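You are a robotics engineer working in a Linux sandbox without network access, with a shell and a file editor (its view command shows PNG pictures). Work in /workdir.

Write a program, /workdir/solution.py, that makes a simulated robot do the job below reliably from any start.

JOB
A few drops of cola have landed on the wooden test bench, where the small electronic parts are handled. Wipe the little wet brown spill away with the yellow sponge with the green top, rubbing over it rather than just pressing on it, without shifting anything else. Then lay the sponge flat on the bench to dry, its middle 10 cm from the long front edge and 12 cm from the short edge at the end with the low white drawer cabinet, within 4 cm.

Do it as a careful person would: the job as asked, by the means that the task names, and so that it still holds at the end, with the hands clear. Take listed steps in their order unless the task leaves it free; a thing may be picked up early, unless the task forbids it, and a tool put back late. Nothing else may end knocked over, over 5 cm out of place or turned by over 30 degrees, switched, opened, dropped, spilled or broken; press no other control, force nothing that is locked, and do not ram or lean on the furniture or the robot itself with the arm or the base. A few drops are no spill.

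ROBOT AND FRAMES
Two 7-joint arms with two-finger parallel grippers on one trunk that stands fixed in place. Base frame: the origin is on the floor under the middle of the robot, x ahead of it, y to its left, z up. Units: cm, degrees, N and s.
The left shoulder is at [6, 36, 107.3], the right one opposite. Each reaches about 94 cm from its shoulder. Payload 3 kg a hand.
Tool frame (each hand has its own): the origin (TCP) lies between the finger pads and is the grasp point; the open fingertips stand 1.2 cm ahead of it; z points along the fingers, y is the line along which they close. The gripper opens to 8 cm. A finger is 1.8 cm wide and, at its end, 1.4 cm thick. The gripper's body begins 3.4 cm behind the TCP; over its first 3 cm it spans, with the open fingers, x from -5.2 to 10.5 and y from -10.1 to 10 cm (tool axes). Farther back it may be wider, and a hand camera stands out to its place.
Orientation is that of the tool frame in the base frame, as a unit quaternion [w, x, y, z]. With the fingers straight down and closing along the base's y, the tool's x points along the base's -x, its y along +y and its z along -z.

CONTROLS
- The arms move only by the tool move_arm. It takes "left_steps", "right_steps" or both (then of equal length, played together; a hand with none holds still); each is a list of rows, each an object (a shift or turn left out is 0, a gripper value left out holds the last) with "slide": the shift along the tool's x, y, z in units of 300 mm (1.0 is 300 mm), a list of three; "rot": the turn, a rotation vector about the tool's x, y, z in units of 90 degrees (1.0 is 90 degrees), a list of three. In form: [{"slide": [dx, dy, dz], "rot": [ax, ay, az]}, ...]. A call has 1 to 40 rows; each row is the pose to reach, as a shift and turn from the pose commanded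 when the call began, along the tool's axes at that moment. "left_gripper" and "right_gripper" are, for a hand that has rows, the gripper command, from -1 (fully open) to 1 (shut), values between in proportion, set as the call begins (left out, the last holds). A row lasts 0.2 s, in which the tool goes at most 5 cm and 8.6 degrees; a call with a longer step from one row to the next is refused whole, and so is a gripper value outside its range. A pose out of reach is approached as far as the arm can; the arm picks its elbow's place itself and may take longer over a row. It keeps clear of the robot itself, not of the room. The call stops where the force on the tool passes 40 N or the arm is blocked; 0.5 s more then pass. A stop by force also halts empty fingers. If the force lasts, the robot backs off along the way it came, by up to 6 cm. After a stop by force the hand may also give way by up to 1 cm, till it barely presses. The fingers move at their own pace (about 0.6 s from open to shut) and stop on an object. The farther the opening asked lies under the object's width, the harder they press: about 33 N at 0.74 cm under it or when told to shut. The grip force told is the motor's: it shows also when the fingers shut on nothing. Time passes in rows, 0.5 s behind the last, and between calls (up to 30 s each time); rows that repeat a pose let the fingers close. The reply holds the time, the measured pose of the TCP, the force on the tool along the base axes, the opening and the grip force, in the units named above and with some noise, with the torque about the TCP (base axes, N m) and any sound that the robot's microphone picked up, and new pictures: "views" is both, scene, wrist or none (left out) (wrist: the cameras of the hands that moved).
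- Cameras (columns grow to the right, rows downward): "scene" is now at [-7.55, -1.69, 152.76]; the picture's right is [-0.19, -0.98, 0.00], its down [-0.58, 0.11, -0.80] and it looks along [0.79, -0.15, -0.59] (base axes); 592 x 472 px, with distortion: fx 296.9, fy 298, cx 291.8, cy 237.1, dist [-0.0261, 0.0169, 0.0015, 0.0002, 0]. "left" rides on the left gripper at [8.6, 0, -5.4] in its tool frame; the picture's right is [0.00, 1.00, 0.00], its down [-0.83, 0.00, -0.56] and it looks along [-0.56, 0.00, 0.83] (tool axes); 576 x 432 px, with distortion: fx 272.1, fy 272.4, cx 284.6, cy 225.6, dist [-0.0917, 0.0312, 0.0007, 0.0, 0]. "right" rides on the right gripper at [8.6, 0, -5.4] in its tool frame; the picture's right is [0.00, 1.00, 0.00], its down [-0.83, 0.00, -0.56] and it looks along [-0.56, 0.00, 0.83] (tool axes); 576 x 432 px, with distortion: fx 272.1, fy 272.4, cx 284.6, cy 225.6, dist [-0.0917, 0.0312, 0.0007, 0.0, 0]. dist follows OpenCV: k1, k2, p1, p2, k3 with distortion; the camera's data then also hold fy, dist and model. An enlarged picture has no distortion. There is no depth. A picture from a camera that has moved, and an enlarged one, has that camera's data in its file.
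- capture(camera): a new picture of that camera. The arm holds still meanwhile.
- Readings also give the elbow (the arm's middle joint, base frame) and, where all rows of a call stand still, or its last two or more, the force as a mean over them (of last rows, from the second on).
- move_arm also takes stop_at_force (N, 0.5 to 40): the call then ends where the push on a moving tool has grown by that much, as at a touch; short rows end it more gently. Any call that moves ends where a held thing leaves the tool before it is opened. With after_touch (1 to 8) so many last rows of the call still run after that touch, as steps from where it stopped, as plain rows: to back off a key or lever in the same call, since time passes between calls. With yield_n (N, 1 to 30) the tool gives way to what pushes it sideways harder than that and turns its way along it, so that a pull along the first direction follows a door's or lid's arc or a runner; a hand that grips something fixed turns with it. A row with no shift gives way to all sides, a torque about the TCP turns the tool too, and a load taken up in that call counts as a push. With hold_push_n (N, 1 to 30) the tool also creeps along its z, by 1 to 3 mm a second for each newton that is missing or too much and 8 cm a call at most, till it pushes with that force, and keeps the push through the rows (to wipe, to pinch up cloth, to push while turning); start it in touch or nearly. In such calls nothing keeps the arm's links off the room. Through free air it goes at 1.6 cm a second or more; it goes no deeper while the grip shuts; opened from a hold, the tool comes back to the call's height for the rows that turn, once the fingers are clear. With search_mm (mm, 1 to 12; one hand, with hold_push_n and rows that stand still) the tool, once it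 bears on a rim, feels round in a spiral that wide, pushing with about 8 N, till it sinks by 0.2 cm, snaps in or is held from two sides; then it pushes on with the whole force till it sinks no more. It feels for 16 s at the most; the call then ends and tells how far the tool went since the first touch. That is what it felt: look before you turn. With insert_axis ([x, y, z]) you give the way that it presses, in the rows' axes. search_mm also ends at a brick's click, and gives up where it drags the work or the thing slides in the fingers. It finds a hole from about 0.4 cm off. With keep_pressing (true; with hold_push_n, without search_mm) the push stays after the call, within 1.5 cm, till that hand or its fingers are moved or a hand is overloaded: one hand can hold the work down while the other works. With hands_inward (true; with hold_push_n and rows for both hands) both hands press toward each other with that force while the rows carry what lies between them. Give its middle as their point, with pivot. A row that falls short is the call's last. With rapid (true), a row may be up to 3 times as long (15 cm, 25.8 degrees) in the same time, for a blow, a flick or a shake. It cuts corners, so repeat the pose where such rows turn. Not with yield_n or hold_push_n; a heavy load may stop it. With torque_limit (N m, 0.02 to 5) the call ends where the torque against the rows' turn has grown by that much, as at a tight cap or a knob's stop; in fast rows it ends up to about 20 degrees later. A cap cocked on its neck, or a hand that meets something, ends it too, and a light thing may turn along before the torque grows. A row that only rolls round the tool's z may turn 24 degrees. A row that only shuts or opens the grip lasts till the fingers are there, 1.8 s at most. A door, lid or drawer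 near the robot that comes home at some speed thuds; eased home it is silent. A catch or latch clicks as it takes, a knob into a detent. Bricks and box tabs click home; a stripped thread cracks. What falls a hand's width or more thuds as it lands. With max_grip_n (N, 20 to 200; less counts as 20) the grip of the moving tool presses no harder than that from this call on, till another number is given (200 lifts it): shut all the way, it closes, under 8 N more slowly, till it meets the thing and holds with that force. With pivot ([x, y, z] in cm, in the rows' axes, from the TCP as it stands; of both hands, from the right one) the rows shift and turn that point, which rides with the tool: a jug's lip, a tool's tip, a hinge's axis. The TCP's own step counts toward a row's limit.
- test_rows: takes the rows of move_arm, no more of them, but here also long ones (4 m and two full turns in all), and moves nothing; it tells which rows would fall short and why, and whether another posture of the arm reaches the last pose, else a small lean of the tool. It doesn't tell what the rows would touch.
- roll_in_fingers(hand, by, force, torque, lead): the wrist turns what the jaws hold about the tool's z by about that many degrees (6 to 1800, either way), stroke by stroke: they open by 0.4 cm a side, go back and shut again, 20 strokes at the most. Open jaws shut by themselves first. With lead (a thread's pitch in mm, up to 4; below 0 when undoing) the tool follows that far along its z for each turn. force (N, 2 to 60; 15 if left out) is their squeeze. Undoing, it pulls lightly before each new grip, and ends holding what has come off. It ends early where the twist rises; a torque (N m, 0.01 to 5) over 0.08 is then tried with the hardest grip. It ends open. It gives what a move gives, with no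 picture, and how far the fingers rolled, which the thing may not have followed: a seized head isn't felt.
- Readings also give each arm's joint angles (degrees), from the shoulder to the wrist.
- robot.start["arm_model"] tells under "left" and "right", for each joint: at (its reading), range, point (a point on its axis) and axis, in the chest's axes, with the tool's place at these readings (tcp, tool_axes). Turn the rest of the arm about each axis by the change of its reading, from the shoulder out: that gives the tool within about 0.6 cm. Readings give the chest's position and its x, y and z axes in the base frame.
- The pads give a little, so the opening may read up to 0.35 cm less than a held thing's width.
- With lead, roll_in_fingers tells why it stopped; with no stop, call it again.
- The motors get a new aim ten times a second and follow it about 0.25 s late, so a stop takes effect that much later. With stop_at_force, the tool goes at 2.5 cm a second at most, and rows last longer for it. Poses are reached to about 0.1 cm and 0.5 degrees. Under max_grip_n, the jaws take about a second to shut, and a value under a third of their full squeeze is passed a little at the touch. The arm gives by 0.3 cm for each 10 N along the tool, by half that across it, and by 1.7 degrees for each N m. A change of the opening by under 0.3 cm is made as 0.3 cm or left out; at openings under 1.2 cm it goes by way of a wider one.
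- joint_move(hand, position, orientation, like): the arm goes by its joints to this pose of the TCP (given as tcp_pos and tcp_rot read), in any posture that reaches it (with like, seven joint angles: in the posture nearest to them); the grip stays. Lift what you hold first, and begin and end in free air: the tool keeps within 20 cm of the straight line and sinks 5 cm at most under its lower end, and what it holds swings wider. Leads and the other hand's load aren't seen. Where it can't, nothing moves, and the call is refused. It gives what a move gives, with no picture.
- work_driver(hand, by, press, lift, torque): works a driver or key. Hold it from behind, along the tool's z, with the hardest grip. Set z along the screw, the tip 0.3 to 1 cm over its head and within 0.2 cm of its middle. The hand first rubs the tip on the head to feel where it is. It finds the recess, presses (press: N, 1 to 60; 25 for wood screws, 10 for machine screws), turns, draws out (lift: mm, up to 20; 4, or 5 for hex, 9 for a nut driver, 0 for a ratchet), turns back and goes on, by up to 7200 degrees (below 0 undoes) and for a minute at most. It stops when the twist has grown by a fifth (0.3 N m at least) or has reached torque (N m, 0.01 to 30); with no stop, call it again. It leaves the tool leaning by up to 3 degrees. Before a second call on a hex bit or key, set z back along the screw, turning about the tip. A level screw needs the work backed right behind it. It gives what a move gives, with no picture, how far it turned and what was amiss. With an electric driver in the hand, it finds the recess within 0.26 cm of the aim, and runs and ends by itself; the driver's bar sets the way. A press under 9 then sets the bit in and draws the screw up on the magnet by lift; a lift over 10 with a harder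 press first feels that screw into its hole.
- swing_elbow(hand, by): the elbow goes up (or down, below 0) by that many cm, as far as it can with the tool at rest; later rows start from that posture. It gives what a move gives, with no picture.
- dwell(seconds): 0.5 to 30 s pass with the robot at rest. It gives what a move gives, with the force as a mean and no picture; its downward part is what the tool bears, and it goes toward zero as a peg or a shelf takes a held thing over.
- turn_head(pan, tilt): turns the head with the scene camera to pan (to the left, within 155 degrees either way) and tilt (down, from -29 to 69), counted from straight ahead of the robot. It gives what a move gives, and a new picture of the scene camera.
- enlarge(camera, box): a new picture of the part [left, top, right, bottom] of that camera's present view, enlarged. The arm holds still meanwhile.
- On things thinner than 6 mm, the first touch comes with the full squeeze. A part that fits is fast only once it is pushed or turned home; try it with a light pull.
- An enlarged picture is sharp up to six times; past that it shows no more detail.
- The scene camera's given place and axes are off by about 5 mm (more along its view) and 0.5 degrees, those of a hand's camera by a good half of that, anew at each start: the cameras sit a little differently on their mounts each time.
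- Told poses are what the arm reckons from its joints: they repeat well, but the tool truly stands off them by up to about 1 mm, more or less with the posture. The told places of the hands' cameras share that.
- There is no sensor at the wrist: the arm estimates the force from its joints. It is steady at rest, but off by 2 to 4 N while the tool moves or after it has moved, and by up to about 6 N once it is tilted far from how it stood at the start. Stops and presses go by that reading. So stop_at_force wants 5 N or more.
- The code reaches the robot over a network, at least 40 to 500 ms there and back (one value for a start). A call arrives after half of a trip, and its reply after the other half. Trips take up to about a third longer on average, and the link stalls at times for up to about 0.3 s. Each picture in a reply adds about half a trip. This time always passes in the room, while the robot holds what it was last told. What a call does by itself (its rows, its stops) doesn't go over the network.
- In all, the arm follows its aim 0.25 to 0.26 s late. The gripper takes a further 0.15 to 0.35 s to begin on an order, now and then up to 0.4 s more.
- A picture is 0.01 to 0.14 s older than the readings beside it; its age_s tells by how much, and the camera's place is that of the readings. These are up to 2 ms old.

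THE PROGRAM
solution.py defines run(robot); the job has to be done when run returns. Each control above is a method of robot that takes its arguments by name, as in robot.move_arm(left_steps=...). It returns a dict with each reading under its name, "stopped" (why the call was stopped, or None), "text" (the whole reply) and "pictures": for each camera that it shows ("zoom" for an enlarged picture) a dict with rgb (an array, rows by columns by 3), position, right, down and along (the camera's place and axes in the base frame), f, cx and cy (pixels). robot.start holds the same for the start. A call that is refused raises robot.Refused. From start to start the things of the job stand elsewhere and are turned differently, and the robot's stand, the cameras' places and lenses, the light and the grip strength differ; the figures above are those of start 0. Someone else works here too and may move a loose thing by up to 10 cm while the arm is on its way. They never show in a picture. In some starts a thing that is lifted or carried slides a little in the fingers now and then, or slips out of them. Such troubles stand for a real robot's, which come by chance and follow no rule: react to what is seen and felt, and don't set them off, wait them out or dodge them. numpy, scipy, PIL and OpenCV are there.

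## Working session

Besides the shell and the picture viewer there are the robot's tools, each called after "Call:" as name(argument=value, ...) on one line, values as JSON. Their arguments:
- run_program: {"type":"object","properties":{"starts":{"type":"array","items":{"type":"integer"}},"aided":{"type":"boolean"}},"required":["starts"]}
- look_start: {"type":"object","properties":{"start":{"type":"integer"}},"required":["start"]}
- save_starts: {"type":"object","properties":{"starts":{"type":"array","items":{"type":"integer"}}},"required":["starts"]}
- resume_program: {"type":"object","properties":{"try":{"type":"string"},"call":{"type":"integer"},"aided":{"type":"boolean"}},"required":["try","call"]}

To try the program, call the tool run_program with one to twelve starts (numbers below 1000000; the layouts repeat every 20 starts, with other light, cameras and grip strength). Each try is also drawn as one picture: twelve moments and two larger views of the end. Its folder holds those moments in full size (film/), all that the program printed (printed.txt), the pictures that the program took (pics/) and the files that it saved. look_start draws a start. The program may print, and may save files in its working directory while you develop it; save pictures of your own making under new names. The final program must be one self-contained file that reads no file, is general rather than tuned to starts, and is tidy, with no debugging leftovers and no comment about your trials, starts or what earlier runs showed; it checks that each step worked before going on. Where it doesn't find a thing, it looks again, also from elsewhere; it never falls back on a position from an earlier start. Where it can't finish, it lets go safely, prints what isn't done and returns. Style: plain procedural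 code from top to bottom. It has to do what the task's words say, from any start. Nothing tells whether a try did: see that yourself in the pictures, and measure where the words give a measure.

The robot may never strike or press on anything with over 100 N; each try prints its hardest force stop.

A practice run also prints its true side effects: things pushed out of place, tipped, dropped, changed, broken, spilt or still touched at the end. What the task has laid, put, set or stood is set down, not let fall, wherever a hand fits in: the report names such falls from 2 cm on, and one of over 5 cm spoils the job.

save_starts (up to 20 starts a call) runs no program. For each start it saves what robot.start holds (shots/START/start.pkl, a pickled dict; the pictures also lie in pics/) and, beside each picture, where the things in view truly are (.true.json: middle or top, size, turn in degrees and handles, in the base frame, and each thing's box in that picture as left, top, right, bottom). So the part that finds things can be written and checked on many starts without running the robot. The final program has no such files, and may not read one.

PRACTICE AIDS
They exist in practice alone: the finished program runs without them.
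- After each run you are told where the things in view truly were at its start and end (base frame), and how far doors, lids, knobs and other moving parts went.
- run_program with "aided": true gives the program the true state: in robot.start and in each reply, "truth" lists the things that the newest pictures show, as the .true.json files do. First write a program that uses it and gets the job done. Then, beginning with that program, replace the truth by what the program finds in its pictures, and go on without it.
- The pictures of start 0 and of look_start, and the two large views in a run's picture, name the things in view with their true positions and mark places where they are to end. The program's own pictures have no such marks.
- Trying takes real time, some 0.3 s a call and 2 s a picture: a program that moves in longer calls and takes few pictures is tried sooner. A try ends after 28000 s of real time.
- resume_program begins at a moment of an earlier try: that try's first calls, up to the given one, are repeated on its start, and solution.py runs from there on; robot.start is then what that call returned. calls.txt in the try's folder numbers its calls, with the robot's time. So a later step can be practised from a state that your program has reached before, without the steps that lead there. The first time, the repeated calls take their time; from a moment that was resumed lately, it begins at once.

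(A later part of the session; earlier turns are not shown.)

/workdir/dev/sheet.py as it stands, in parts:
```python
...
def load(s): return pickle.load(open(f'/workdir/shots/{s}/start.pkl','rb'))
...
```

View /workdir/runs/002_start8/pics/000_right.png

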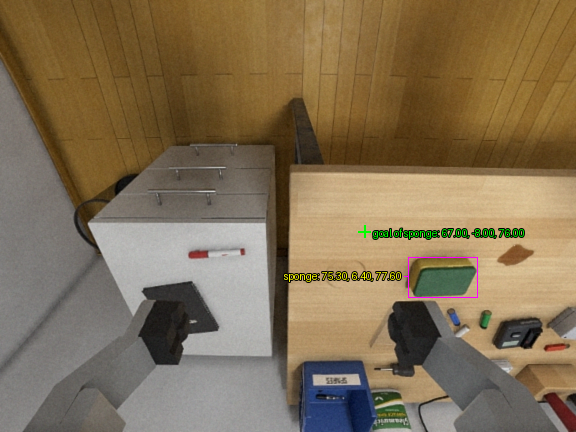

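```bash
cd /workdir; cat > dev/tr.py <<'E'
import json,pickle,numpy as np
for s in range(20):
    d=pickle.load(open(f'shots/{s}/start.pkl','rb'))
    T={}
    for c in ('scene','left','right'):
        for t in json.load(open(f'shots/{s}/pics/000_{c}.true.json'))['things']: T[t['name']]=t
    sp=T['sponge']; c=np.array(sp['corners'])
    e1=c[1]-c[0]; e2=c[2]-c[1]
    if np.linalg.norm(e2)>np.linalg.norm(e1): e1,e2=e2,e1
    ref={'cell tester':[83.5,25.5],'blue AA cell':[78,9.2],'green AA cell':[79,16.5],'card backup drive':[79.5,37.5]}
    off=[np.array(T[k]['centre'][:2])-v for k,v in ref.items() if k in T]
    off=off[0] if off else np.array([np.nan,np.nan])
    print(s,sp['centre'],np.round([np.linalg.norm(e1[:2]),np.linalg.norm(e2[:2]),np.degrees(np.arctan2(e1[1],e1[0]))%180],1),'off',off.round(1),'rel',np.round(np.array(sp['centre'][:2])-off,1),'L',d['left_tcp_pos'],'R',d['right_tcp_pos'],len(T))
for s in range(0,20,2):
    d=pickle.load(open(f'shots/{s}/start.pkl','rb'))
    p=d['pictures']['right']
    print(s,p['f'],p['cx'],p['cy'],p['dist'][:2],p['rgb'].shape,np.round(p['position']-d['right_tcp_pos'],2),np.round(p['along'],3),d['pictures']['scene']['position'],d['pictures']['scene']['f'])
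E
python3 dev/tr.py
```

```text
0 [67.6, -4.9, 77.6] [  8.9   6.  129.6] off [0. 0.] rel [67.6 -4.9] L [58.34, 26.89, 97.96] R [60.3, -25.93, 103.57] 16
1 [72.1, -12.2, 77.6] [  9.    6.  100.9] off [ 5. -5.] rel [67.1 -7.2] L [57.58, 15.0, 104.42] R [52.18, -32.14, 103.41] 12
2 [72.2, -11.7, 77.6] [9.  5.9 7. ] off [ 5. -5.] rel [67.2 -6.7] L [57.84, 13.21, 103.97] R [57.85, -37.48, 106.6] 11
3 [64.5, -5.8, 77.6] [ 9.   6.1 67.7] off [0. 5.] rel [ 64.5 -10.8] L [59.41, 22.88, 105.14] R [60.95, -28.87, 104.5] 14
4 [74.1, -2.4, 77.6] [  9.    6.  142.2] off [nan nan] rel [nan nan] L [48.2, 27.36, 101.77] R [52.24, -20.04, 100.32] 1
5 [77.5, -12.8, 77.6] [  8.9   5.9 160.3] off [nan nan] rel [nan nan] L [53.41, 16.27, 106.51] R [50.11, -26.43, 105.03] 1
6 [73.1, 0.2, 77.6] [  8.9   6.  111.1] off [5. 0.] rel [68.1  0.2] L [62.63, 27.89, 104.29] R [59.2, -30.99, 98.91] 16
7 [65.3, -8.2, 77.6] [  9.    5.9 101.6] off [0. 0.] rel [65.3 -8.2] L [57.33, 23.28, 101.82] R [56.63, -30.51, 106.01] 16
8 [75.3, 6.4, 77.6] [ 9.   5.9 91.9] off [nan nan] rel [nan nan] L [47.6, 26.12, 102.43] R [50.87, -20.58, 105.07] 1
9 [71.9, -16.5, 77.6] [  9.    6.  155.7] off [ 5. -5.] rel [ 66.9 -11.5] L [51.68, 9.68, 100.87] R [53.9, -28.93, 105.66] 5
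10 [79.6, -12.7, 77.6] [ 8.9  5.9 89.4] off [10. -5.] rel [69.6 -7.7] L [60.06, 23.46, 101.72] R [56.07, -36.98, 102.88] 11
11 [70.2, -5.8, 77.6] [ 9.   6.  38.7] off [5. 0.] rel [65.2 -5.8] L [59.94, 21.84, 97.06] R [53.52, -18.54, 100.39] 16
12 [72.8, -3.1, 77.6] [8.9 5.9 4.5] off [5. 0.] rel [67.8 -3.1] L [50.74, 17.9, 106.27] R [49.64, -18.75, 106.22] 3
13 [74.4, -3.0, 77.6] [ 8.9  6.  80.3] off [nan nan] rel [nan nan] L [54.07, 19.65, 106.17] R [63.39, -21.21, 99.54] 2
14 [66.2, -10.0, 77.6] [ 9.   6.  81.7] off [ 0. -5.] rel [66.2 -5. ] L [61.62, 16.29, 106.54] R [61.4, -33.22, 103.13] 16
15 [75.6, -9.6, 77.6] [  9.    6.  145.4] off [10. -5.] rel [65.6 -4.6] L [61.24, 26.59, 101.43] R [53.68, -22.47, 103.69] 11
16 [77.3, -8.4, 77.6] [  8.9   6.  131.4] off [10.  0.] rel [67.3 -8.4] L [58.89, 23.46, 97.26] R [47.58, -23.96, 103.25] 10
17 [70.8, -7.8, 77.6] [ 8.9  5.9 77.1] off [5. 0.] rel [65.8 -7.8] L [50.76, 20.68, 100.71] R [47.38, -27.23, 97.68] 8
18 [74.6, -12.7, 77.6] [ 9.   6.  27.1] off [nan nan] rel [nan nan] L [52.0, 16.73, 102.88] R [52.03, -22.99, 101.53] 1
19 [68.2, -1.5, 77.6] [  8.9   6.  174.2] off [0. 0.] rel [68.2 -1.5] L [60.84, 31.96, 100.2] R [47.94, -22.93, 104.23] 16
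0 272.1 284.6 225.6 [-0.0917  0.0312] (432, 576, 3) [-8.69  0.06  5.34] [ 0.562  0.    -0.828] [ -7.55  -1.69 152.76] 296.9
2 272.1 284.6 225.6 [-0.0917  0.0312] (432, 576, 3) [-8.61 -0.07  5.33] [ 0.562  0.    -0.827] [ -7.31  -0.47 153.  ] 292.7
4 272.1 284.6 225.6 [-0.0917  0.0312] (432, 576, 3) [-8.63 -0.08  5.31] [ 0.564 -0.    -0.826] [ -9.04   0.23 150.01] 223.4
6 272.1 284.6 225.6 [-0.0917  0.0312] (432, 576, 3) [-8.6   0.08  5.28] [ 0.563  0.    -0.827] [ -7.51  -1.22 152.68] 276.2
8 272.1 284.6 225.6 [-0.0917  0.0312] (432, 576, 3) [-8.58 -0.06  5.3 ] [ 0.564 -0.    -0.826] [ -8.33  -2.02 151.35] 255.1
10 272.1 284.6 225.6 [-0.0917  0.0312] (432, 576, 3) [-8.7  -0.03  5.32] [ 0.563  0.001 -0.826] [ -8.68  -1.82 150.75] 281.0
12 272.1 284.6 225.6 [-0.0917  0.0312] (432, 576, 3) [-8.6   0.07  5.31] [ 0.563  0.001 -0.826] [ -8.32   0.31 150.97] 314.7
14 272.1 284.6 225.6 [-0.0917  0.0312] (432, 576, 3) [-8.53  0.02  5.32] [ 0.562 -0.001 -0.828] [ -9.27  -1.98 150.05] 260.5
16 272.1 284.6 225.6 [-0.0917  0.0312] (432, 576, 3) [-8.55  0.05  5.34] [ 0.562  0.    -0.827] [ -7.64  -2.23 152.81] 260.8
18 272.1 284.6 225.6 [-0.0917  0.0312] (432, 576, 3) [-8.55  0.06  5.32] [ 0.563 -0.001 -0.827] [ -7.9   -0.51 151.7 ] 313.2
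```

```bash
cd /workdir; cat > dev/base.py <<'E'
import numpy as np, cv2
from scipy.spatial.transform import Rotation
DOWN = Rotation.from_quat([0, 1, 0, 0])
S = {}
def note(r, tag=''):
    S.update(r)
    print(tag, 't', r.get('clock'), 'stop', r['stopped'], *[f"| {h} {r[h+'_tcp_pos']} F{r[h+'_wrist_force']} T{r[h+'_torque']} gap {r[h+'_finger_gap']} {r[h+'_gripper_force']}" for h in S.get('show',('left',)) if h+'_tcp_pos' in r])
    return r
def pose(h):
    w,x,y,z = S[h+'_tcp_rot']
    return np.array(S[h+'_tcp_pos'],float), Rotation.from_quat([x,y,z,w])
def down(yaw): return Rotation.from_euler('z',yaw,degrees=True)*DOWN
def rows(h,p,R,step=4.0,n=None):
    p0,R0=pose(h)
    d=R0.inv().apply(np.array(p)-p0); v=(R0.inv()*R).as_rotvec(degrees=True)
    n=n or max(1,int(np.ceil(max(np.linalg.norm(d)/step,np.linalg.norm(v)/7))))
    return [{'slide':(d*k/n/30).tolist(),'rot':(v*k/n/90).tolist()} for k in range(1,n+1)]
def go(robot,h,p,R,step=4.0,tag='go',**kw):
    return note(robot.move_arm(**{h+'_steps':rows(h,p,R,step)},**kw),tag)
def grip(robot,h,gap,n=5,**kw):
    return note(robot.move_arm(**{h+'_steps':[{'slide':[0,0,0]}]*n,h+'_gripper':1-gap/4},**kw),f'grip{gap}')
E
cat dev/base.py > solution.py; cat >> solution.py <<'E'
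def run(robot):
    note(robot.start)
    sp=[t for t in (robot.start['truth']['things'] if isinstance(robot.start['truth'],dict) else robot.start['truth']) if t['name']=='sponge'][0]
    print(sp)
    c=np.array(sp['centre']); k=np.array(sp['corners']); e=max(k[1]-k[0],k[2]-k[1],key=np.linalg.norm)
    yaw=(np.degrees(np.arctan2(e[1],e[0]))+90)%180-90
    note(robot.move_arm(left_steps=rows('left',[50,20,106],down(0),n=6),right_steps=rows('right',[50,-18,106],down(0),n=6),views='both'))
    go(robot,'right',[45,-40,106],down(0))
    go(robot,'left',[c[0],c[1],90],down(yaw),views='wrist')
    r=go(robot,'left',[c[0],c[1],83],down(yaw),views='wrist')
    print(r['truth'])
    go(robot,'left',[c[0],c[1],78.4],down(yaw),step=1.5,views='wrist')
    for g in (6.2,5.8,5.4,5.0,4.5):
        r=grip(robot,'left',g)
    print(r['text'])
    go(robot,'left',[c[0],c[1],80.9],down(yaw),step=1.5,views='both')
    go(robot,'left',[62,15,80.9],down(0),step=2,views='wrist')
    go(robot,'right',[52,-18,95],down(50),views='wrist')
    for z in (79,78.6,78.4,78.3,78.2,78.1,78.0,77.9):
        go(robot,'left',[62,15,z],down(0),step=0.5,tag=f'z{z}')
        note(robot.dwell(seconds=0.5),'  dwell')
    r=note(robot.capture(camera='right'))
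    r=note(robot.capture(camera='left'))
    go(robot,'left',[62,15,80.9],down(0),step=1)
    go(robot,'left',[62,30,80.9],down(0),step=2,views='wrist')
    r=note(robot.capture(camera='right'))
E
```

```text
(no output)
```

Call:
run_program(starts=[0], aided=true)

```text
start 0: the program ran to its end; ended at 47 s after 34 calls; force stops 0; side effects: sponge is still touched; picture: runs/003_start0/film.png
truly, at the start (base frame, cm): sponge middle [67.6, -4.9, 77.6]; copy button middle [77.4, 37.9, 79.9], slid to -0.0 (shut 0.0, open 0.2); cell tester cradle spring contact middle [80.7, 27.0, 79.0], slid to -0.0 (shut 0.0, open 0.5); cell test button middle [82.0, 23.6, 78.5], slid to -0.0 (shut 0.0, open 0.2); card backup drive middle [79.5, 37.5, 77.8], turned -101.0 degrees; backup drive power switch middle [79.6, 40.8, 80.0], turned to -12.0 degrees (shut -12.0, open 12.0); red memory card middle [81.3, 37.1, 79.5], turned -101.0 degrees; green AA cell middle [79.0, 16.5, 76.7], turned -76.0 degrees; cell tester middle [83.5, 25.5, 77.6], turned -80.0 degrees; blue AA cell middle [78.0, 9.2, 76.7], turned -55.0 degrees; erase button middle [79.4, 47.7, 80.5], slid to -0.0 (shut 0.0, open 0.2); stop button middle [79.0, 50.3, 80.5], slid to -0.0 (shut 0.0, open 0.2); white AA cell middle [83.5, 12.5, 76.7], turned -112.0 degrees; record button middle [78.7, 52.9, 80.5], slid to -0.0 (shut 0.0, open 0.2); recorder power switch middle [78.3, 55.6, 80.6], turned to -12.0 degrees (shut -12.0, open 12.0); orange AA cell middle [84.5, 6.5, 76.7], turned -95.0 degrees
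truly, at the end (base frame, cm): sponge middle [62.0, 30.0, 79.9]; copy button middle [77.4, 37.9, 79.9], slid to -0.0 (shut 0.0, open 0.2); card backup drive middle [79.5, 37.5, 77.8], turned -101.0 degrees; cell test button middle [82.0, 23.6, 78.5], slid to -0.0 (shut 0.0, open 0.2); green AA cell middle [79.0, 16.5, 76.7], turned -76.0 degrees; cell tester middle [83.5, 25.5, 77.6], turned -80.0 degrees; blue AA cell middle [78.0, 9.2, 76.7], turned -55.0 degrees; white AA cell middle [83.5, 12.5, 76.7], turned -112.0 degrees; music stick middle [90.3, 39.6, 76.4], turned 11.0 degrees; field recorder middle [82.3, 51.9, 78.1], turned -82.0 degrees; recorder power switch middle [78.3, 55.6, 80.6], turned to -12.0 degrees (shut -12.0, open 12.0); orange AA cell middle [84.5, 6.5, 76.7], turned -95.0 degrees; insulating tape middle [93.0, 12.0, 76.9], turned -90.0 degrees; charger drain button middle [98.0, 23.4, 78.7], slid to -0.0 (shut 0.0, open 0.2); clear adapter pack middle [81.5, -2.5, 76.8], turned -99.0 degrees; cell charger middle [102.0, 26.0, 77.7], turned -90.0 degrees
truly, parts that move: copy button slides from 0 (shut) to 2 (open) mm: -0 at the start, -0 to -0 on the way, -0 at the end; cell tester cradle spring contact slides from 0 (shut) to 5 (open) mm: -0 at the start, -0 to -0 on the way, -0 at the end; cell test button slides from 0 (shut) to 2 (open) mm: -0 at the start, -0 to -0 on the way, -0 at the end; backup drive power switch turns from -12 (shut) to 12 (open) degrees: -12 at the start, -12 to -12 on the way, -12 at the end; erase button slides from 0 (shut) to 2 (open) mm: -0 at the start, -0 to -0 on the way, -0 at the end; stop button slides from 0 (shut) to 2 (open) mm: -0 at the start, -0 to -0 on the way, -0 at the end; record button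 slides from 0 (shut) to 2 (open) mm: -0 at the start, -0 to -0 on the way, -0 at the end; recorder power switch turns from -12 (shut) to 12 (open) degrees: -12 at the start, -12 to -12 on the way, -12 at the end
 angles: [0.4, -26.8, -5.8, 147.3, -3.1, 59.4, -3.2]
right_elbow: [-0.9, -36.9, 139.18]
left joints allow a turn about the tool's z of: [210.0, -150.0]
chest position: [0.01, 0.0, 107.31]
chest axes: [[1.0, 0.0, 0.0], [0.0, 1.0, 0.0], [0.0, 0.0, 1.0]]
head pan, tilt: [-10.8, 36.5]
go t 19.9 stop None | left [67.57, -4.9, 80.76] F[1.8, -1.0, -0.8] T[0.17, 0.4, 0.2] gap 4.56 5.6
go t 22.9 stop None | left [62.07, 14.97, 80.92] F[1.2, -0.6, 0.2] T[0.12, 0.22, -0.11] gap 4.56 5.6
go t 25.3 stop None | left [61.96, 14.98, 80.9] F[0.9, -0.1, 0.2] T[0.13, 0.09, -0.07] gap 4.56 5.9
z79 t 26.8 stop None | left [62.09, 14.97, 78.98] F[1.1, 0.4, 1.3] T[0.0, 0.15, 0.07] gap 4.56 5.5
  dwell t 28.0 stop None | left [62.08, 14.98, 78.99] F[0.8, 0.5, 1.4] T[-0.01, 0.12, 0.06] gap 4.56 5.9
z78.6 t 28.9 stop None | left [61.97, 14.99, 78.63] F[1.6, 0.7, 1.9] T[-0.09, 0.31, 0.01] gap 4.56 5.7
  dwell t 30.0 stop None | left [61.97, 14.99, 78.65] F[1.7, 1.0, 1.3] T[-0.04, 0.47, -0.04] gap 4.56 5.3
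z78.4 t 30.9 stop None | left [62.02, 15.04, 78.45] F[0.9, 0.3, 3.1] T[-0.05, 0.35, -0.01] gap 4.56 6.0
  dwell t 32.1 stop None | left [62.0, 15.01, 78.44] F[1.3, 0.7, 2.9] T[-0.04, 0.37, -0.01] gap 4.56 5.5
z78.3 t 33.0 stop None | left [62.0, 15.01, 78.35] F[0.6, 1.0, 3.6] T[-0.11, 0.25, -0.02] gap 4.58 6.2
  dwell t 34.1 stop None | left [61.99, 15.0, 78.34] F[0.6, 1.0, 3.6] T[-0.09, 0.26, -0.03] gap 4.58 6.3
z78.2 t 35.0 stop None | left [62.01, 15.0, 78.24] F[1.0, 0.8, 4.8] T[-0.03, 0.08, -0.01] gap 4.58 6.1
  dwell t 36.2 stop None | left [62.0, 15.0, 78.24] F[1.2, 0.6, 4.8] T[-0.02, 0.09, -0.02] gap 4.58 6.0
z78.1 t 37.0 stop None | left [62.02, 14.96, 78.17] F[0.7, 1.1, 6.3] T[-0.23, 0.18, -0.05] gap 4.58 6.5
  dwell t 38.2 stop None | left [62.02, 14.96, 78.16] F[0.7, 1.1, 6.1] T[-0.25, 0.18, -0.06] gap 4.58 6.3
z78.0 t 39.1 stop None | left [62.02, 15.0, 78.07] F[0.4, 0.2, 6.8] T[-0.08, -0.04, -0.2] gap 4.58 6.7
  dwell t 40.3 stop None | left [62.01, 15.0, 78.07] F[0.4, 0.3, 6.6] T[-0.1, -0.05, -0.2] gap 4.58 6.6
z77.9 t 41.1 stop None | left [62.03, 14.99, 77.93] F[0.2, 0.1, 9.3] T[0.1, 0.21, 0.07] gap 4.61 6.9
  dwell t 42.3 stop None | left [62.02, 14.99, 77.94] F[0.3, 0.3, 9.0] T[0.08, 0.21, 0.08] gap 4.61 6.4
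 t None stop None
 t None stop None
go t 44.0 stop None | left [61.92, 15.03, 80.55] F[1.1, -0.4, -1.5] T[0.09, 0.11, -0.13] gap 4.56 5.9
go t 46.3 stop None | left [61.96, 30.01, 80.91] F[-0.2, -0.2, -0.4] T[-0.12, 0.19, -0.09] gap 4.56 5.3
 t None stop None
```

```bash
cd /workdir/runs/003_start0; ls . pics | tr '\n' ' '; echo; cut -c1-260 printed.txt | head -24; cat > /workdir/dev/mont.py <<'E'
import sys,cv2,numpy as np
out=sys.argv[1]; cols=int(sys.argv[2]); w=int(sys.argv[3]); fs=sys.argv[4:]
ims=[]
for f in fs:
    im=cv2.imread(f); im=cv2.resize(im,(w,w*3//4),interpolation=cv2.INTER_AREA); cv2.putText(im,'/'.join(f.split('/')[-3::2])[-34:],(4,14),0,0.45,(0,0,255),1); ims.append(im)
while len(ims)%cols: ims.append(ims[0]*0)
cv2.imwrite(out,np.vstack([np.hstack(ims[i:i+cols]) for i in range(0,len(ims),cols)]))
E
python3 /workdir/dev/mont.py /workdir/dev/m.png 3 480 $(ls pics/*.png | grep -v 000_ )
```

```text
.: calls.txt film film.png pics printed.txt solution.py  pics: 000_left.json 000_left.png 000_right.json 000_right.png 000_scene.json 000_scene.png 001_left.json 001_left.png 001_right.json 001_right.png 001_scene.json 001_scene.png 003_left.json 003_left.png 004_left.json 004_left.png 006_left.json 006_left.png 014_left.json 014_left.png 014_scene.json 014_scene.png 015_left.json 015_left.png 016_right.json 016_right.png 037_right.json 037_right.png 038_left.json 038_left.png 040_left.json 040_left.png 041_right.json 041_right.png 
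 t 0.0 stop None | left [58.34, 26.89, 97.96] F[0.0, 0.0, 0.0] T[0.0, 0.0, 0.0] gap 7.99 0.1
{'name': 'sponge', 'centre': [67.6, -4.9, 77.6], 'corners': [[72.8, -6.5, 76.3], [67.1, 0.4, 77.7], [62.4, -3.4, 76.3], [68.2, -10.3, 76.3]], 'top_z': 79.2}
 t 1.8 stop None | left [49.95, 20.04, 105.95] F[1.1, 0.5, 0.8] T[-0.15, 0.06, 0.14] gap 7.99 0.0
go t 4.0 stop None | left [49.96, 20.06, 105.97] F[0.9, 0.8, -0.2] T[0.0, 0.05, 0.18] gap 7.99 0.1
go t 6.4 stop None | left [67.6, -4.98, 90.06] F[-0.1, -0.3, 1.9] T[0.07, 0.22, 0.01] gap 7.99 0.1
go t 7.7 stop None | left [67.59, -4.92, 82.98] F[0.6, -1.3, 0.5] T[0.24, 0.17, -0.03] gap 7.99 0.0
[{'name': 'sponge', 'centre': [67.6, -4.9, 77.6], 'corners': [[72.8, -6.5, 76.3], [67.1, 0.4, 77.7], [62.4, -3.4, 76.3], [68.2, -10.3, 76.3]], 'top_z': 79.2}, {'name': 'clear adapter pack', 'centre': [81.5, -2.5, 76.8], 'size': [7.0, 13.0, 1.6], 'yaw': -99.0, 
go t 9.3 stop None | left [67.57, -4.88, 78.43] F[-0.2, -0.5, 2.4] T[0.05, 0.04, -0.24] gap 7.99 0.1
grip6.2 t 11.4 stop None | left [67.6, -4.86, 78.39] F[0.3, -0.8, 1.9] T[0.11, 0.1, 0.1] gap 6.24 1.5
grip5.8 t 13.5 stop None | left [67.6, -4.86, 78.42] F[0.5, -0.7, 2.0] T[0.14, 0.11, 0.11] gap 5.74 3.0
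grip5.4 t 15.6 stop None | left [67.6, -4.86, 78.45] F[0.5, -0.4, 1.6] T[0.11, 0.11, 0.11] gap 5.45 3.5
grip5.0 t 16.7 stop stopped in row 2 (left hand): the held thing left the tool; the commanded pose is now the measured one | left [67.6, -4.87, 78.41] F[0.6, -0.6, 2.8] T[0.22, 0.12, -0.04] gap 4.99 4.7
grip4.5 t 18.8 stop None | left [67.6, -4.87, 78.48] F[0.3, -0.4, 1.9] T[0.18, -0.06, -0.06] gap 4.56 6.0
clock: 18.8
left_tcp_pos: [67.6, -4.87, 78.48]
left_tcp_rot: [0.0, 0.427, 0.904, 0.002]
left_wrist_force: [0.3, -0.4, 1.9]
left_mean force: [0.31, -0.47, 2.0]
left_torque: [0.18, -0.06, -0.06]
left_finger_gap: 4.56
left_gripper_force: 6.0
left_joint angles: [23.7, 56.9, 13.6, 75.0, -15.3, 49.9, -9.4]
left_elbow: [33.5, 21.78, 117.82]
right_tcp_pos: [45.04, -39.96, 106.04]
```

View /workdir/dev/m.png

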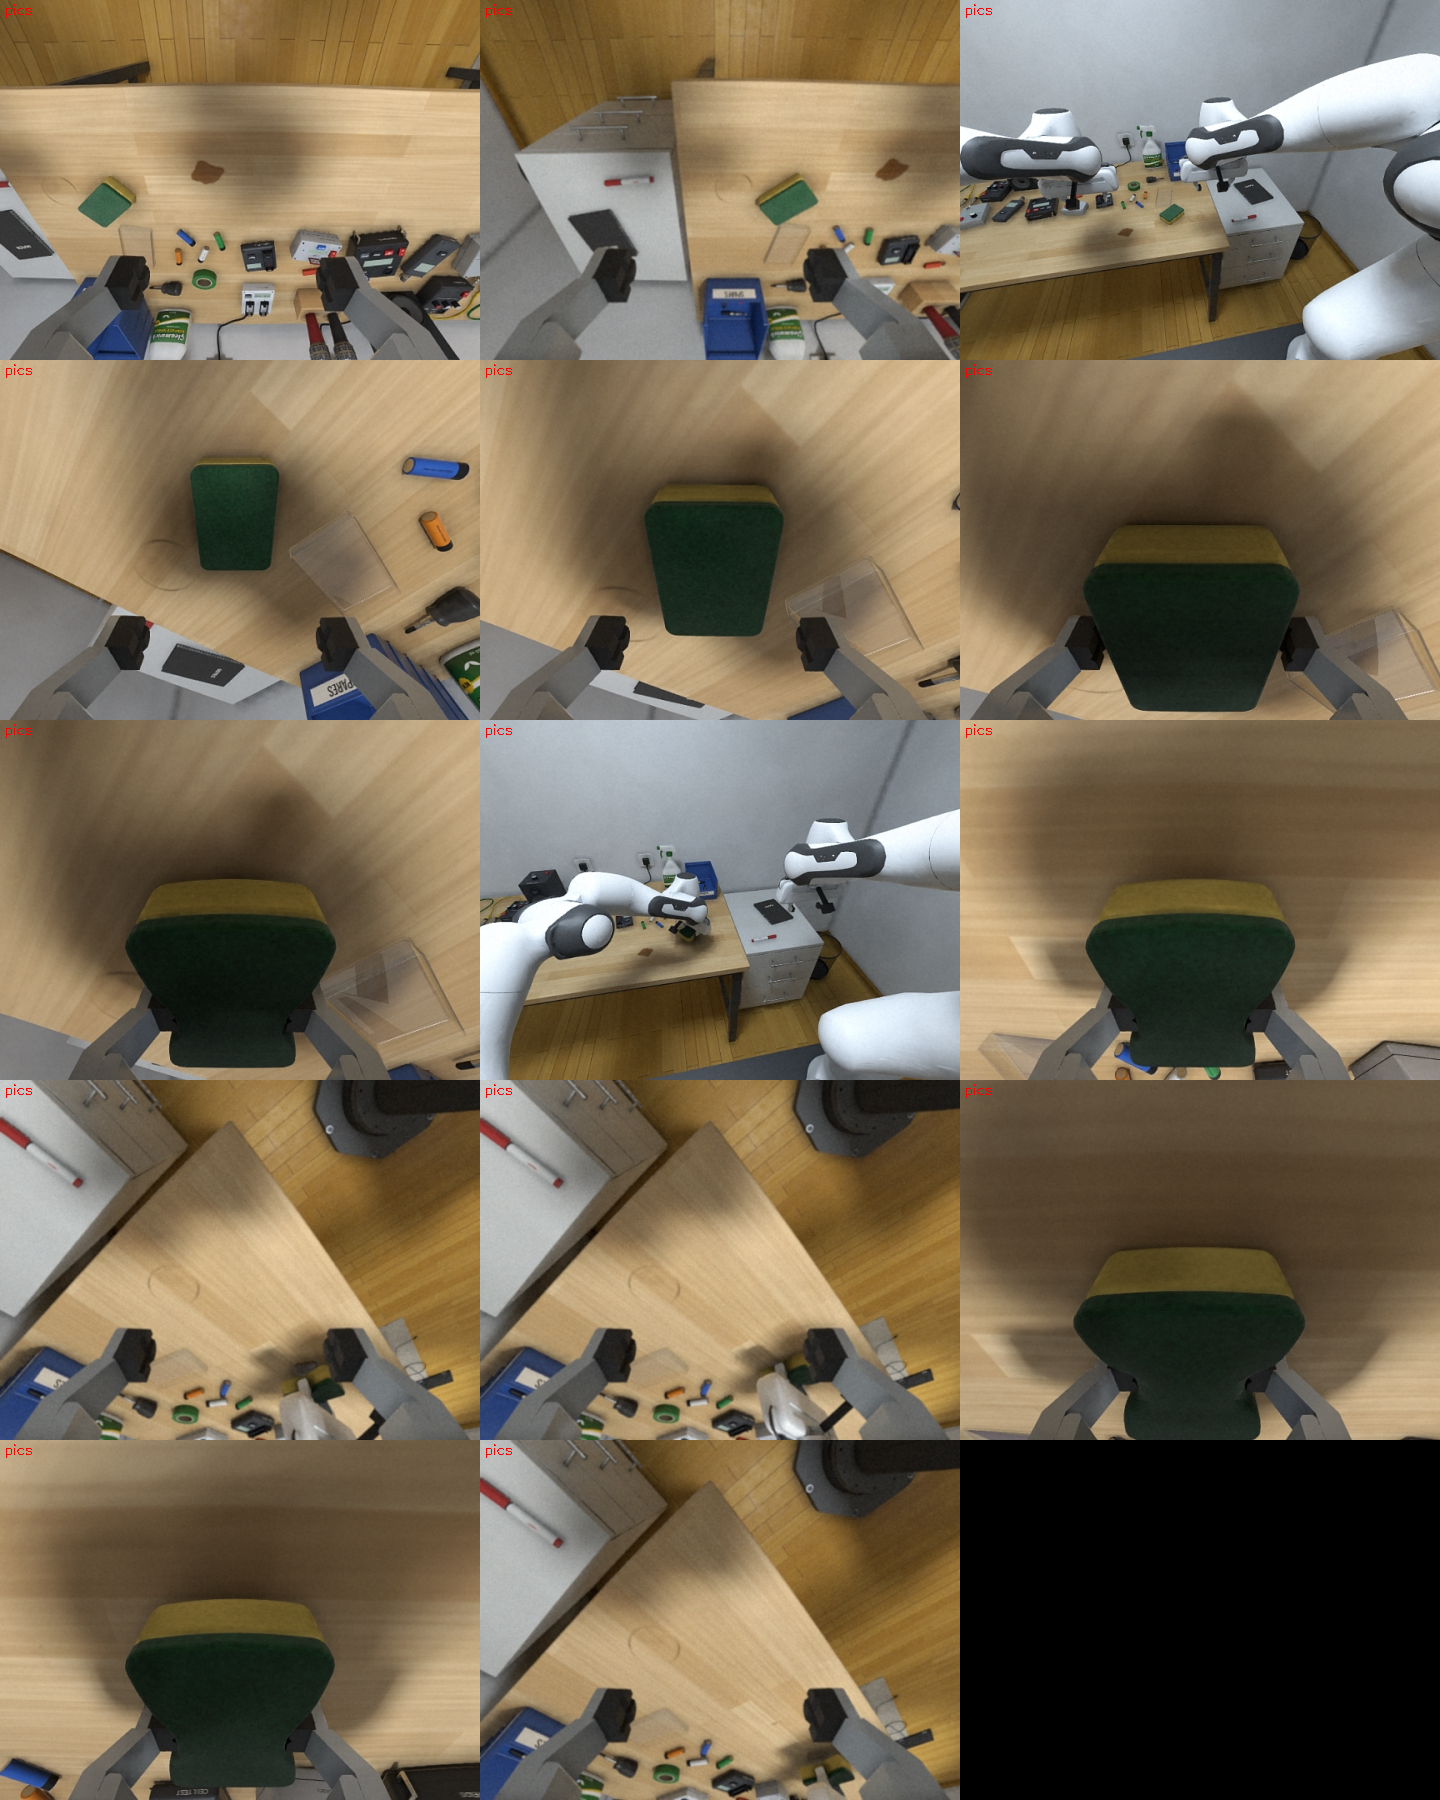

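```bash
cd /workdir; cut -c1-110 runs/003_start0/calls.txt | head -16; cat dev/base.py > solution.py; cat >> solution.py <<'E'
def path(robot,h,pts,step=1.5,**kw):
    p0,R0=pose(h); out=[]; last=p0
    for p in pts:
        p=np.array([p[0],p[1],p0[2]]); n=max(1,int(np.ceil(np.linalg.norm(p-last)/step)))
        for k in range(1,n+1): out.append({'slide':(R0.inv().apply(last+(p-last)*k/n-p0)/30).tolist()})
        last=p
    return note(robot.move_arm(**{h+'_steps':out},**kw),'path')
def run(robot):
    note(robot.start)
    go(robot,'right',[60,-10,100],down(25),views='wrist')
    for i in range(4):
        go(robot,'left',[62,10,79.2],down(0),step=2)
        go(robot,'left',[62,10,77.6],down(0),step=0.3,stop_at_force=5,tag='touch')
        path(robot,'left',[(62,20)] if i==0 else [(62,20),(62,10),(62,20)],hold_push_n=7,views='wrist')
        p,R=pose('left')
        go(robot,'left',[p[0],p[1],80.9],down(0),step=1)
        r=go(robot,'left',[62,32,80.9],down(0),step=2)
        r=robot.capture(camera='right')
        print([t for t in r['truth'] if t['name']=='sponge' or 'spill' in t['name']])
E
```

```text
1 1.8 s move_arm
2 4.0 s move_arm
3 6.4 s move_arm
4 7.7 s move_arm
5 9.3 s move_arm
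6 11.4 s move_arm
7 13.5 s move_arm
8 15.6 s move_arm
9 16.7 s move_arm
10 18.8 s move_arm
11 19.9 s move_arm
12 22.9 s move_arm
13 25.3 s move_arm
14 26.8 s move_arm
15 28.0 s dwell
16 28.9 s move_arm
```

Call:
resume_program(try="runs/003_start0", call=12, aided=true)

```text
start 0: the program ran to its end; ended at 75 s after 25 calls; force stops 0; side effects: sponge is still touched; picture: runs/004_start0/film.png
truly, at the start (base frame, cm): sponge middle [67.6, -4.9, 77.6]; copy button middle [77.4, 37.9, 79.9], slid to -0.0 (shut 0.0, open 0.2); cell tester cradle spring contact middle [80.7, 27.0, 79.0], slid to -0.0 (shut 0.0, open 0.5); cell test button middle [82.0, 23.6, 78.5], slid to -0.0 (shut 0.0, open 0.2); card backup drive middle [79.5, 37.5, 77.8], turned -101.0 degrees; backup drive power switch middle [79.6, 40.8, 80.0], turned to -12.0 degrees (shut -12.0, open 12.0); red memory card middle [81.3, 37.1, 79.5], turned -101.0 degrees; green AA cell middle [79.0, 16.5, 76.7], turned -76.0 degrees; cell tester middle [83.5, 25.5, 77.6], turned -80.0 degrees; blue AA cell middle [78.0, 9.2, 76.7], turned -55.0 degrees; erase button middle [79.4, 47.7, 80.5], slid to -0.0 (shut 0.0, open 0.2); stop button middle [79.0, 50.3, 80.5], slid to -0.0 (shut 0.0, open 0.2); white AA cell middle [83.5, 12.5, 76.7], turned -112.0 degrees; record button middle [78.7, 52.9, 80.5], slid to -0.0 (shut 0.0, open 0.2); recorder power switch middle [78.3, 55.6, 80.6], turned to -12.0 degrees (shut -12.0, open 12.0); orange AA cell middle [84.5, 6.5, 76.7], turned -95.0 degrees
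truly, at the end (base frame, cm): sponge middle [62.0, 32.0, 80.2]; copy button middle [77.4, 37.9, 79.9], slid to -0.0 (shut 0.0, open 0.2); card backup drive middle [79.5, 37.5, 77.8], turned -101.0 degrees; cell tester middle [83.5, 25.5, 77.6], turned -80.0 degrees; erase button middle [79.4, 47.7, 80.5], slid to -0.0 (shut 0.0, open 0.2); green AA cell middle [79.0, 16.5, 76.7], turned -76.0 degrees; stop button middle [79.0, 50.3, 80.5], slid to -0.0 (shut 0.0, open 0.2); record button middle [78.7, 52.9, 80.5], slid to -0.0 (shut 0.0, open 0.2); blue AA cell middle [78.0, 9.2, 76.7], turned -55.0 degrees; recorder power switch middle [78.3, 55.6, 80.6], turned to -12.0 degrees (shut -12.0, open 12.0); field recorder middle [82.3, 51.9, 78.1], turned -82.0 degrees; white AA cell middle [83.5, 12.5, 76.7], turned -112.0 degrees; clear adapter pack middle [81.5, -2.5, 76.8], turned -99.0 degrees; orange AA cell middle [84.5, 6.5, 76.7], turned -95.0 degrees; charger drain button middle [98.0, 23.4, 78.7], slid to -0.0 (shut 0.0, open 0.2); insulating tape middle [93.0, 12.0, 76.9], turned -90.0 degrees
truly, parts that move: copy button slides from 0 (shut) to 2 (open) mm: -0 at the start, -0 to -0 on the way, -0 at the end; cell tester cradle spring contact slides from 0 (shut) to 5 (open) mm: -0 at the start, -0 to -0 on the way, -0 at the end; cell test button slides from 0 (shut) to 2 (open) mm: -0 at the start, -0 to -0 on the way, -0 at the end; backup drive power switch turns from -12 (shut) to 12 (open) degrees: -12 at the start, -12 to -12 on the way, -12 at the end; erase button slides from 0 (shut) to 2 (open) mm: -0 at the start, -0 to -0 on the way, -0 at the end; stop button slides from 0 (shut) to 2 (open) mm: -0 at the start, -0 to -0 on the way, -0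 at the end; record button slides from 0 (shut) to 2 (open) mm: -0 at the start, -0 to -0 on the way, -0 at the end; recorder power switch turns from -12 (shut) to 12 (open) degrees: -12 at the start, -12 to -12 on the way, -12 at the end
[57.7, 28.8, 78.7]], 'top_z': 81.7}]
go t 37.4 stop None | left [61.95, 9.91, 79.18] F[1.8, 0.6, 0.6] T[0.06, 0.49, -0.01] gap 4.56 6.0
touch t 39.2 stop stopped in row 6 (left hand): the force on the tool changed by as much as was asked; the commanded pose now lies on the row's line, as far along as the tool got | left [62.0, 10.02, 78.4] F[-0.1, -0.6, 1.5] T[0.13, 0.05, -0.14] gap 4.56 5.6
path t 44.1 stop None | left [62.02, 19.72, 77.89] F[1.1, -5.6, 5.6] T[0.22, 0.09, -0.02] gap 4.58 6.5
go t 45.6 stop None | left [61.92, 19.99, 80.57] F[0.9, 0.0, -1.6] T[0.24, -0.07, 0.07] gap 4.56 5.7
go t 47.7 stop None | left [62.04, 31.99, 80.92] F[-0.1, -0.7, 1.3] T[0.07, -0.03, -0.03] gap 4.56 5.8
[{'name': 'sponge', 'centre': [62.1, 32.0, 80.0], 'corners': [[66.4, 28.9, 78.7], [66.4, 35.1, 78.7], [57.7, 35.1, 78.7], [57.8, 28.9, 78.7]], 'top_z': 81.6}]
go t 51.0 stop None | left [61.95, 9.98, 79.18] F[2.0, 0.1, 1.1] T[0.03, 0.26, -0.16] gap 4.56 6.3
touch t 52.9 stop stopped in row 6 (left hand): the force on the tool changed by as much as was asked; the commanded pose now lies on the row's line, as far along as the tool got | left [62.02, 10.0, 78.27] F[-0.1, -0.2, 3.1] T[0.1, 0.17, 0.02] gap 4.58 6.4
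path t 57.7 stop None | left [62.05, 19.85, 77.83] F[0.7, -4.7, 6.4] T[-0.12, 0.17, -0.05] gap 4.58 6.3
go t 59.3 stop None | left [61.94, 19.97, 80.56] F[0.7, 0.5, -0.9] T[0.06, 0.25, 0.0] gap 4.56 5.8
go t 61.4 stop None | left [62.06, 31.99, 80.93] F[1.1, -0.7, 0.6] T[0.26, 0.1, -0.07] gap 4.56 5.7
[{'name': 'sponge', 'centre': [62.1, 32.0, 80.0], 'corners': [[66.4, 28.9, 78.7], [66.4, 35.1, 78.8], [57.7, 35.0, 81.3], [57.7, 29.0, 81.3]], 'top_z': 81.7}]
go t 64.7 stop None | left [62.0, 10.09, 79.19] F[1.6, 0.6, -0.1] T[-0.1, 0.27, 0.05] gap 4.56 5.9
touch t 66.5 stop stopped in row 6 (left hand): the force on the tool changed by as much as was asked; the commanded pose now lies on the row's line, as far along as the tool got | left [61.98, 9.95, 78.31] F[1.7, -0.4, 2.5] T[0.37, 0.17, -0.19] gap 4.58 6.2
path t 71.4 stop None | left [62.07, 19.84, 77.75] F[1.6, -4.3, 5.9] T[0.04, 0.24, -0.11] gap 4.58 6.4
go t 72.9 stop None | left [62.0, 20.0, 80.52] F[1.2, -1.2, -0.9] T[-0.09, 0.05, -0.15] gap 4.56 6.2
go t 75.0 stop None | left [61.93, 32.01, 81.01] F[1.8, -1.5, 0.0] T[0.02, 0.2, 0.09] gap 4.56 6.4
[{'name': 'sponge', 'centre': [62.0, 32.0, 80.2], 'corners': [[66.3, 29.0, 78.9], [66.3, 35.1, 78.9], [57.5, 35.0, 81.4], [57.6, 29.0, 81.4]], 'top_z': 81.8}]
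```

```bash
cd /workdir/runs/004_start0; ls pics | grep png | tr '\n' ' '; cut -c1-200 printed.txt | head -8;  python3 /workdir/dev/mont.py /workdir/dev/m.png 3 576 $(ls pics/*right.png | tail -5) $(ls pics/*left.png | tail -1)
```

```text
016_left.png 018_right.png 022_left.png 026_right.png 030_left.png 034_right.png 038_left.png 042_right.png 046_left.png 050_right.png  t 22.9 stop None | left [62.06, 14.98, 80.92] F[1.2, -0.6, 0.2] T[0.12, 0.22, -0.11] gap 4.56 5.8
go t 25.5 stop None | left [61.96, 14.99, 80.9] F[1.3, -0.6, 0.5] T[0.14, 0.3, -0.04] gap 4.56 5.5
go t 26.9 stop None | left [62.08, 10.04, 79.16] F[1.1, 1.0, 0.6] T[-0.05, 0.13, 0.15] gap 4.56 5.9
touch t 28.7 stop stopped in row 6 (left hand): the force on the tool changed by as much as was asked; the commanded pose now lies on the row's line, as far along as the tool got | left [62.03, 9.92, 
path t 30.8 stop None | left [61.96, 19.87, 78.08] F[0.9, -4.3, 5.4] T[0.09, 0.25, 0.03] gap 4.58 5.9
go t 32.1 stop None | left [61.91, 20.07, 80.56] F[1.4, -0.1, -0.8] T[0.11, 0.1, -0.02] gap 4.56 5.3
go t 34.1 stop None | left [61.99, 32.01, 81.0] F[0.5, -0.7, 1.0] T[0.18, 0.25, -0.09] gap 4.56 5.5
[{'name': 'sponge', 'centre': [62.0, 32.0, 80.0], 'corners': [[66.4, 28.9, 78.7], [66.3, 35.1, 78.8], [57.6, 35.0, 78.7], [57.7, 28.8, 78.7]], 'top_z': 81.7}]
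```

View /workdir/dev/m.png

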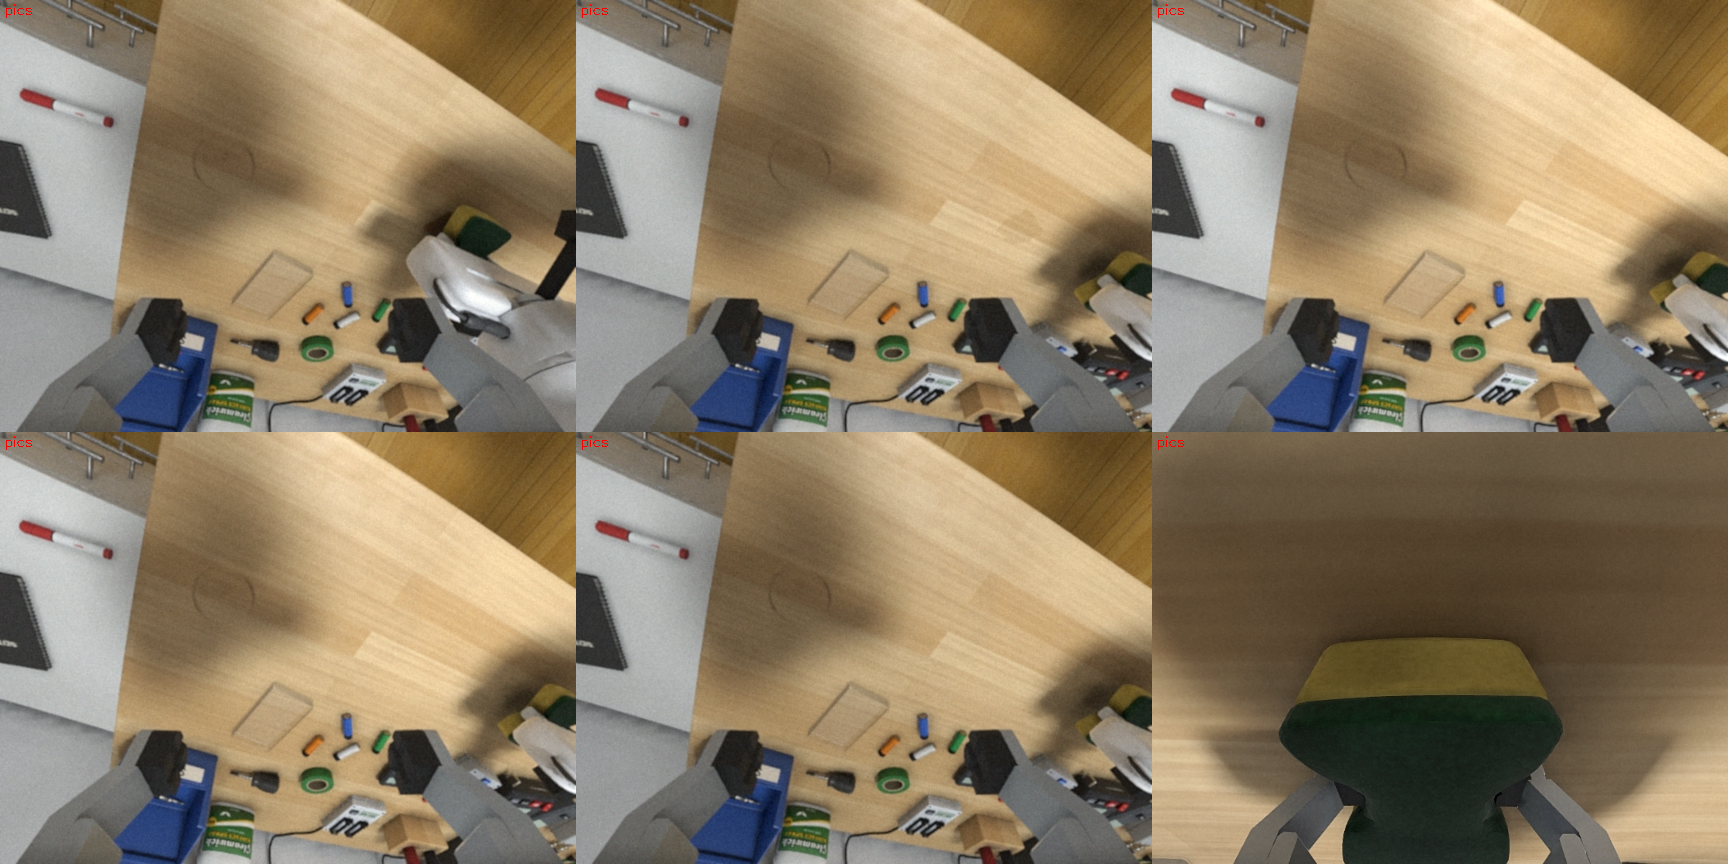

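```bash
cd /workdir; cat > dev/util.py <<'E'
import json,pickle,numpy as np,cv2
def pic(path):
    d=json.load(open(path.replace('.png','.json')))
    d={k:(np.array(v) if isinstance(v,list) else v) for k,v in d.items()}
    d['rgb']=cv2.imread(path)[...,::-1].copy(); return d
def load(s): return pickle.load(open(f'/workdir/shots/{s}/start.pkl','rb'))
def project(p,P):
    d=P-p['position']; z=d@p['along']; x=d@p['right']/z; y=d@p['down']/z
    k1,k2,p1,p2,k3=p.get('dist',np.zeros(5)); r=x*x+y*y; g=1+r*(k1+r*(k2+r*k3))
    return p['cx']+p['f']*(x*g+2*p1*x*y+p2*(r+2*x*x)), p['cy']+p.get('fy',p['f'])*(y*g+p1*(r+2*y*y)+2*p2*x*y)
def ortho(p,z,x0,x1,y0,y1,res=0.1):
    X,Y=np.meshgrid(np.arange(x0,x1,res),np.arange(y0,y1,res),indexing='ij')
    u,v=project(p,np.dstack([X,Y,X*0+z]))
    return cv2.remap(p['rgb'],u.astype('f4'),v.astype('f4'),cv2.INTER_LINEAR)
E
python3 - <<'E'
import sys; sys.path.insert(0,'dev')
from util import *
fs=['runs/003_start0/pics/001_right.png','runs/003_start0/pics/001_left.png']+[f'runs/004_start0/pics/{n}_right.png' for n in ('026','034','042','050')]
ims=[ortho(pic(f),76,54,70,5,25,0.05) for f in fs]
a=np.vstack([np.hstack(ims[:3]),np.hstack(ims[3:])])
cv2.imwrite('dev/m.png',a[...,::-1])
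E
```

```text
(no output)
```

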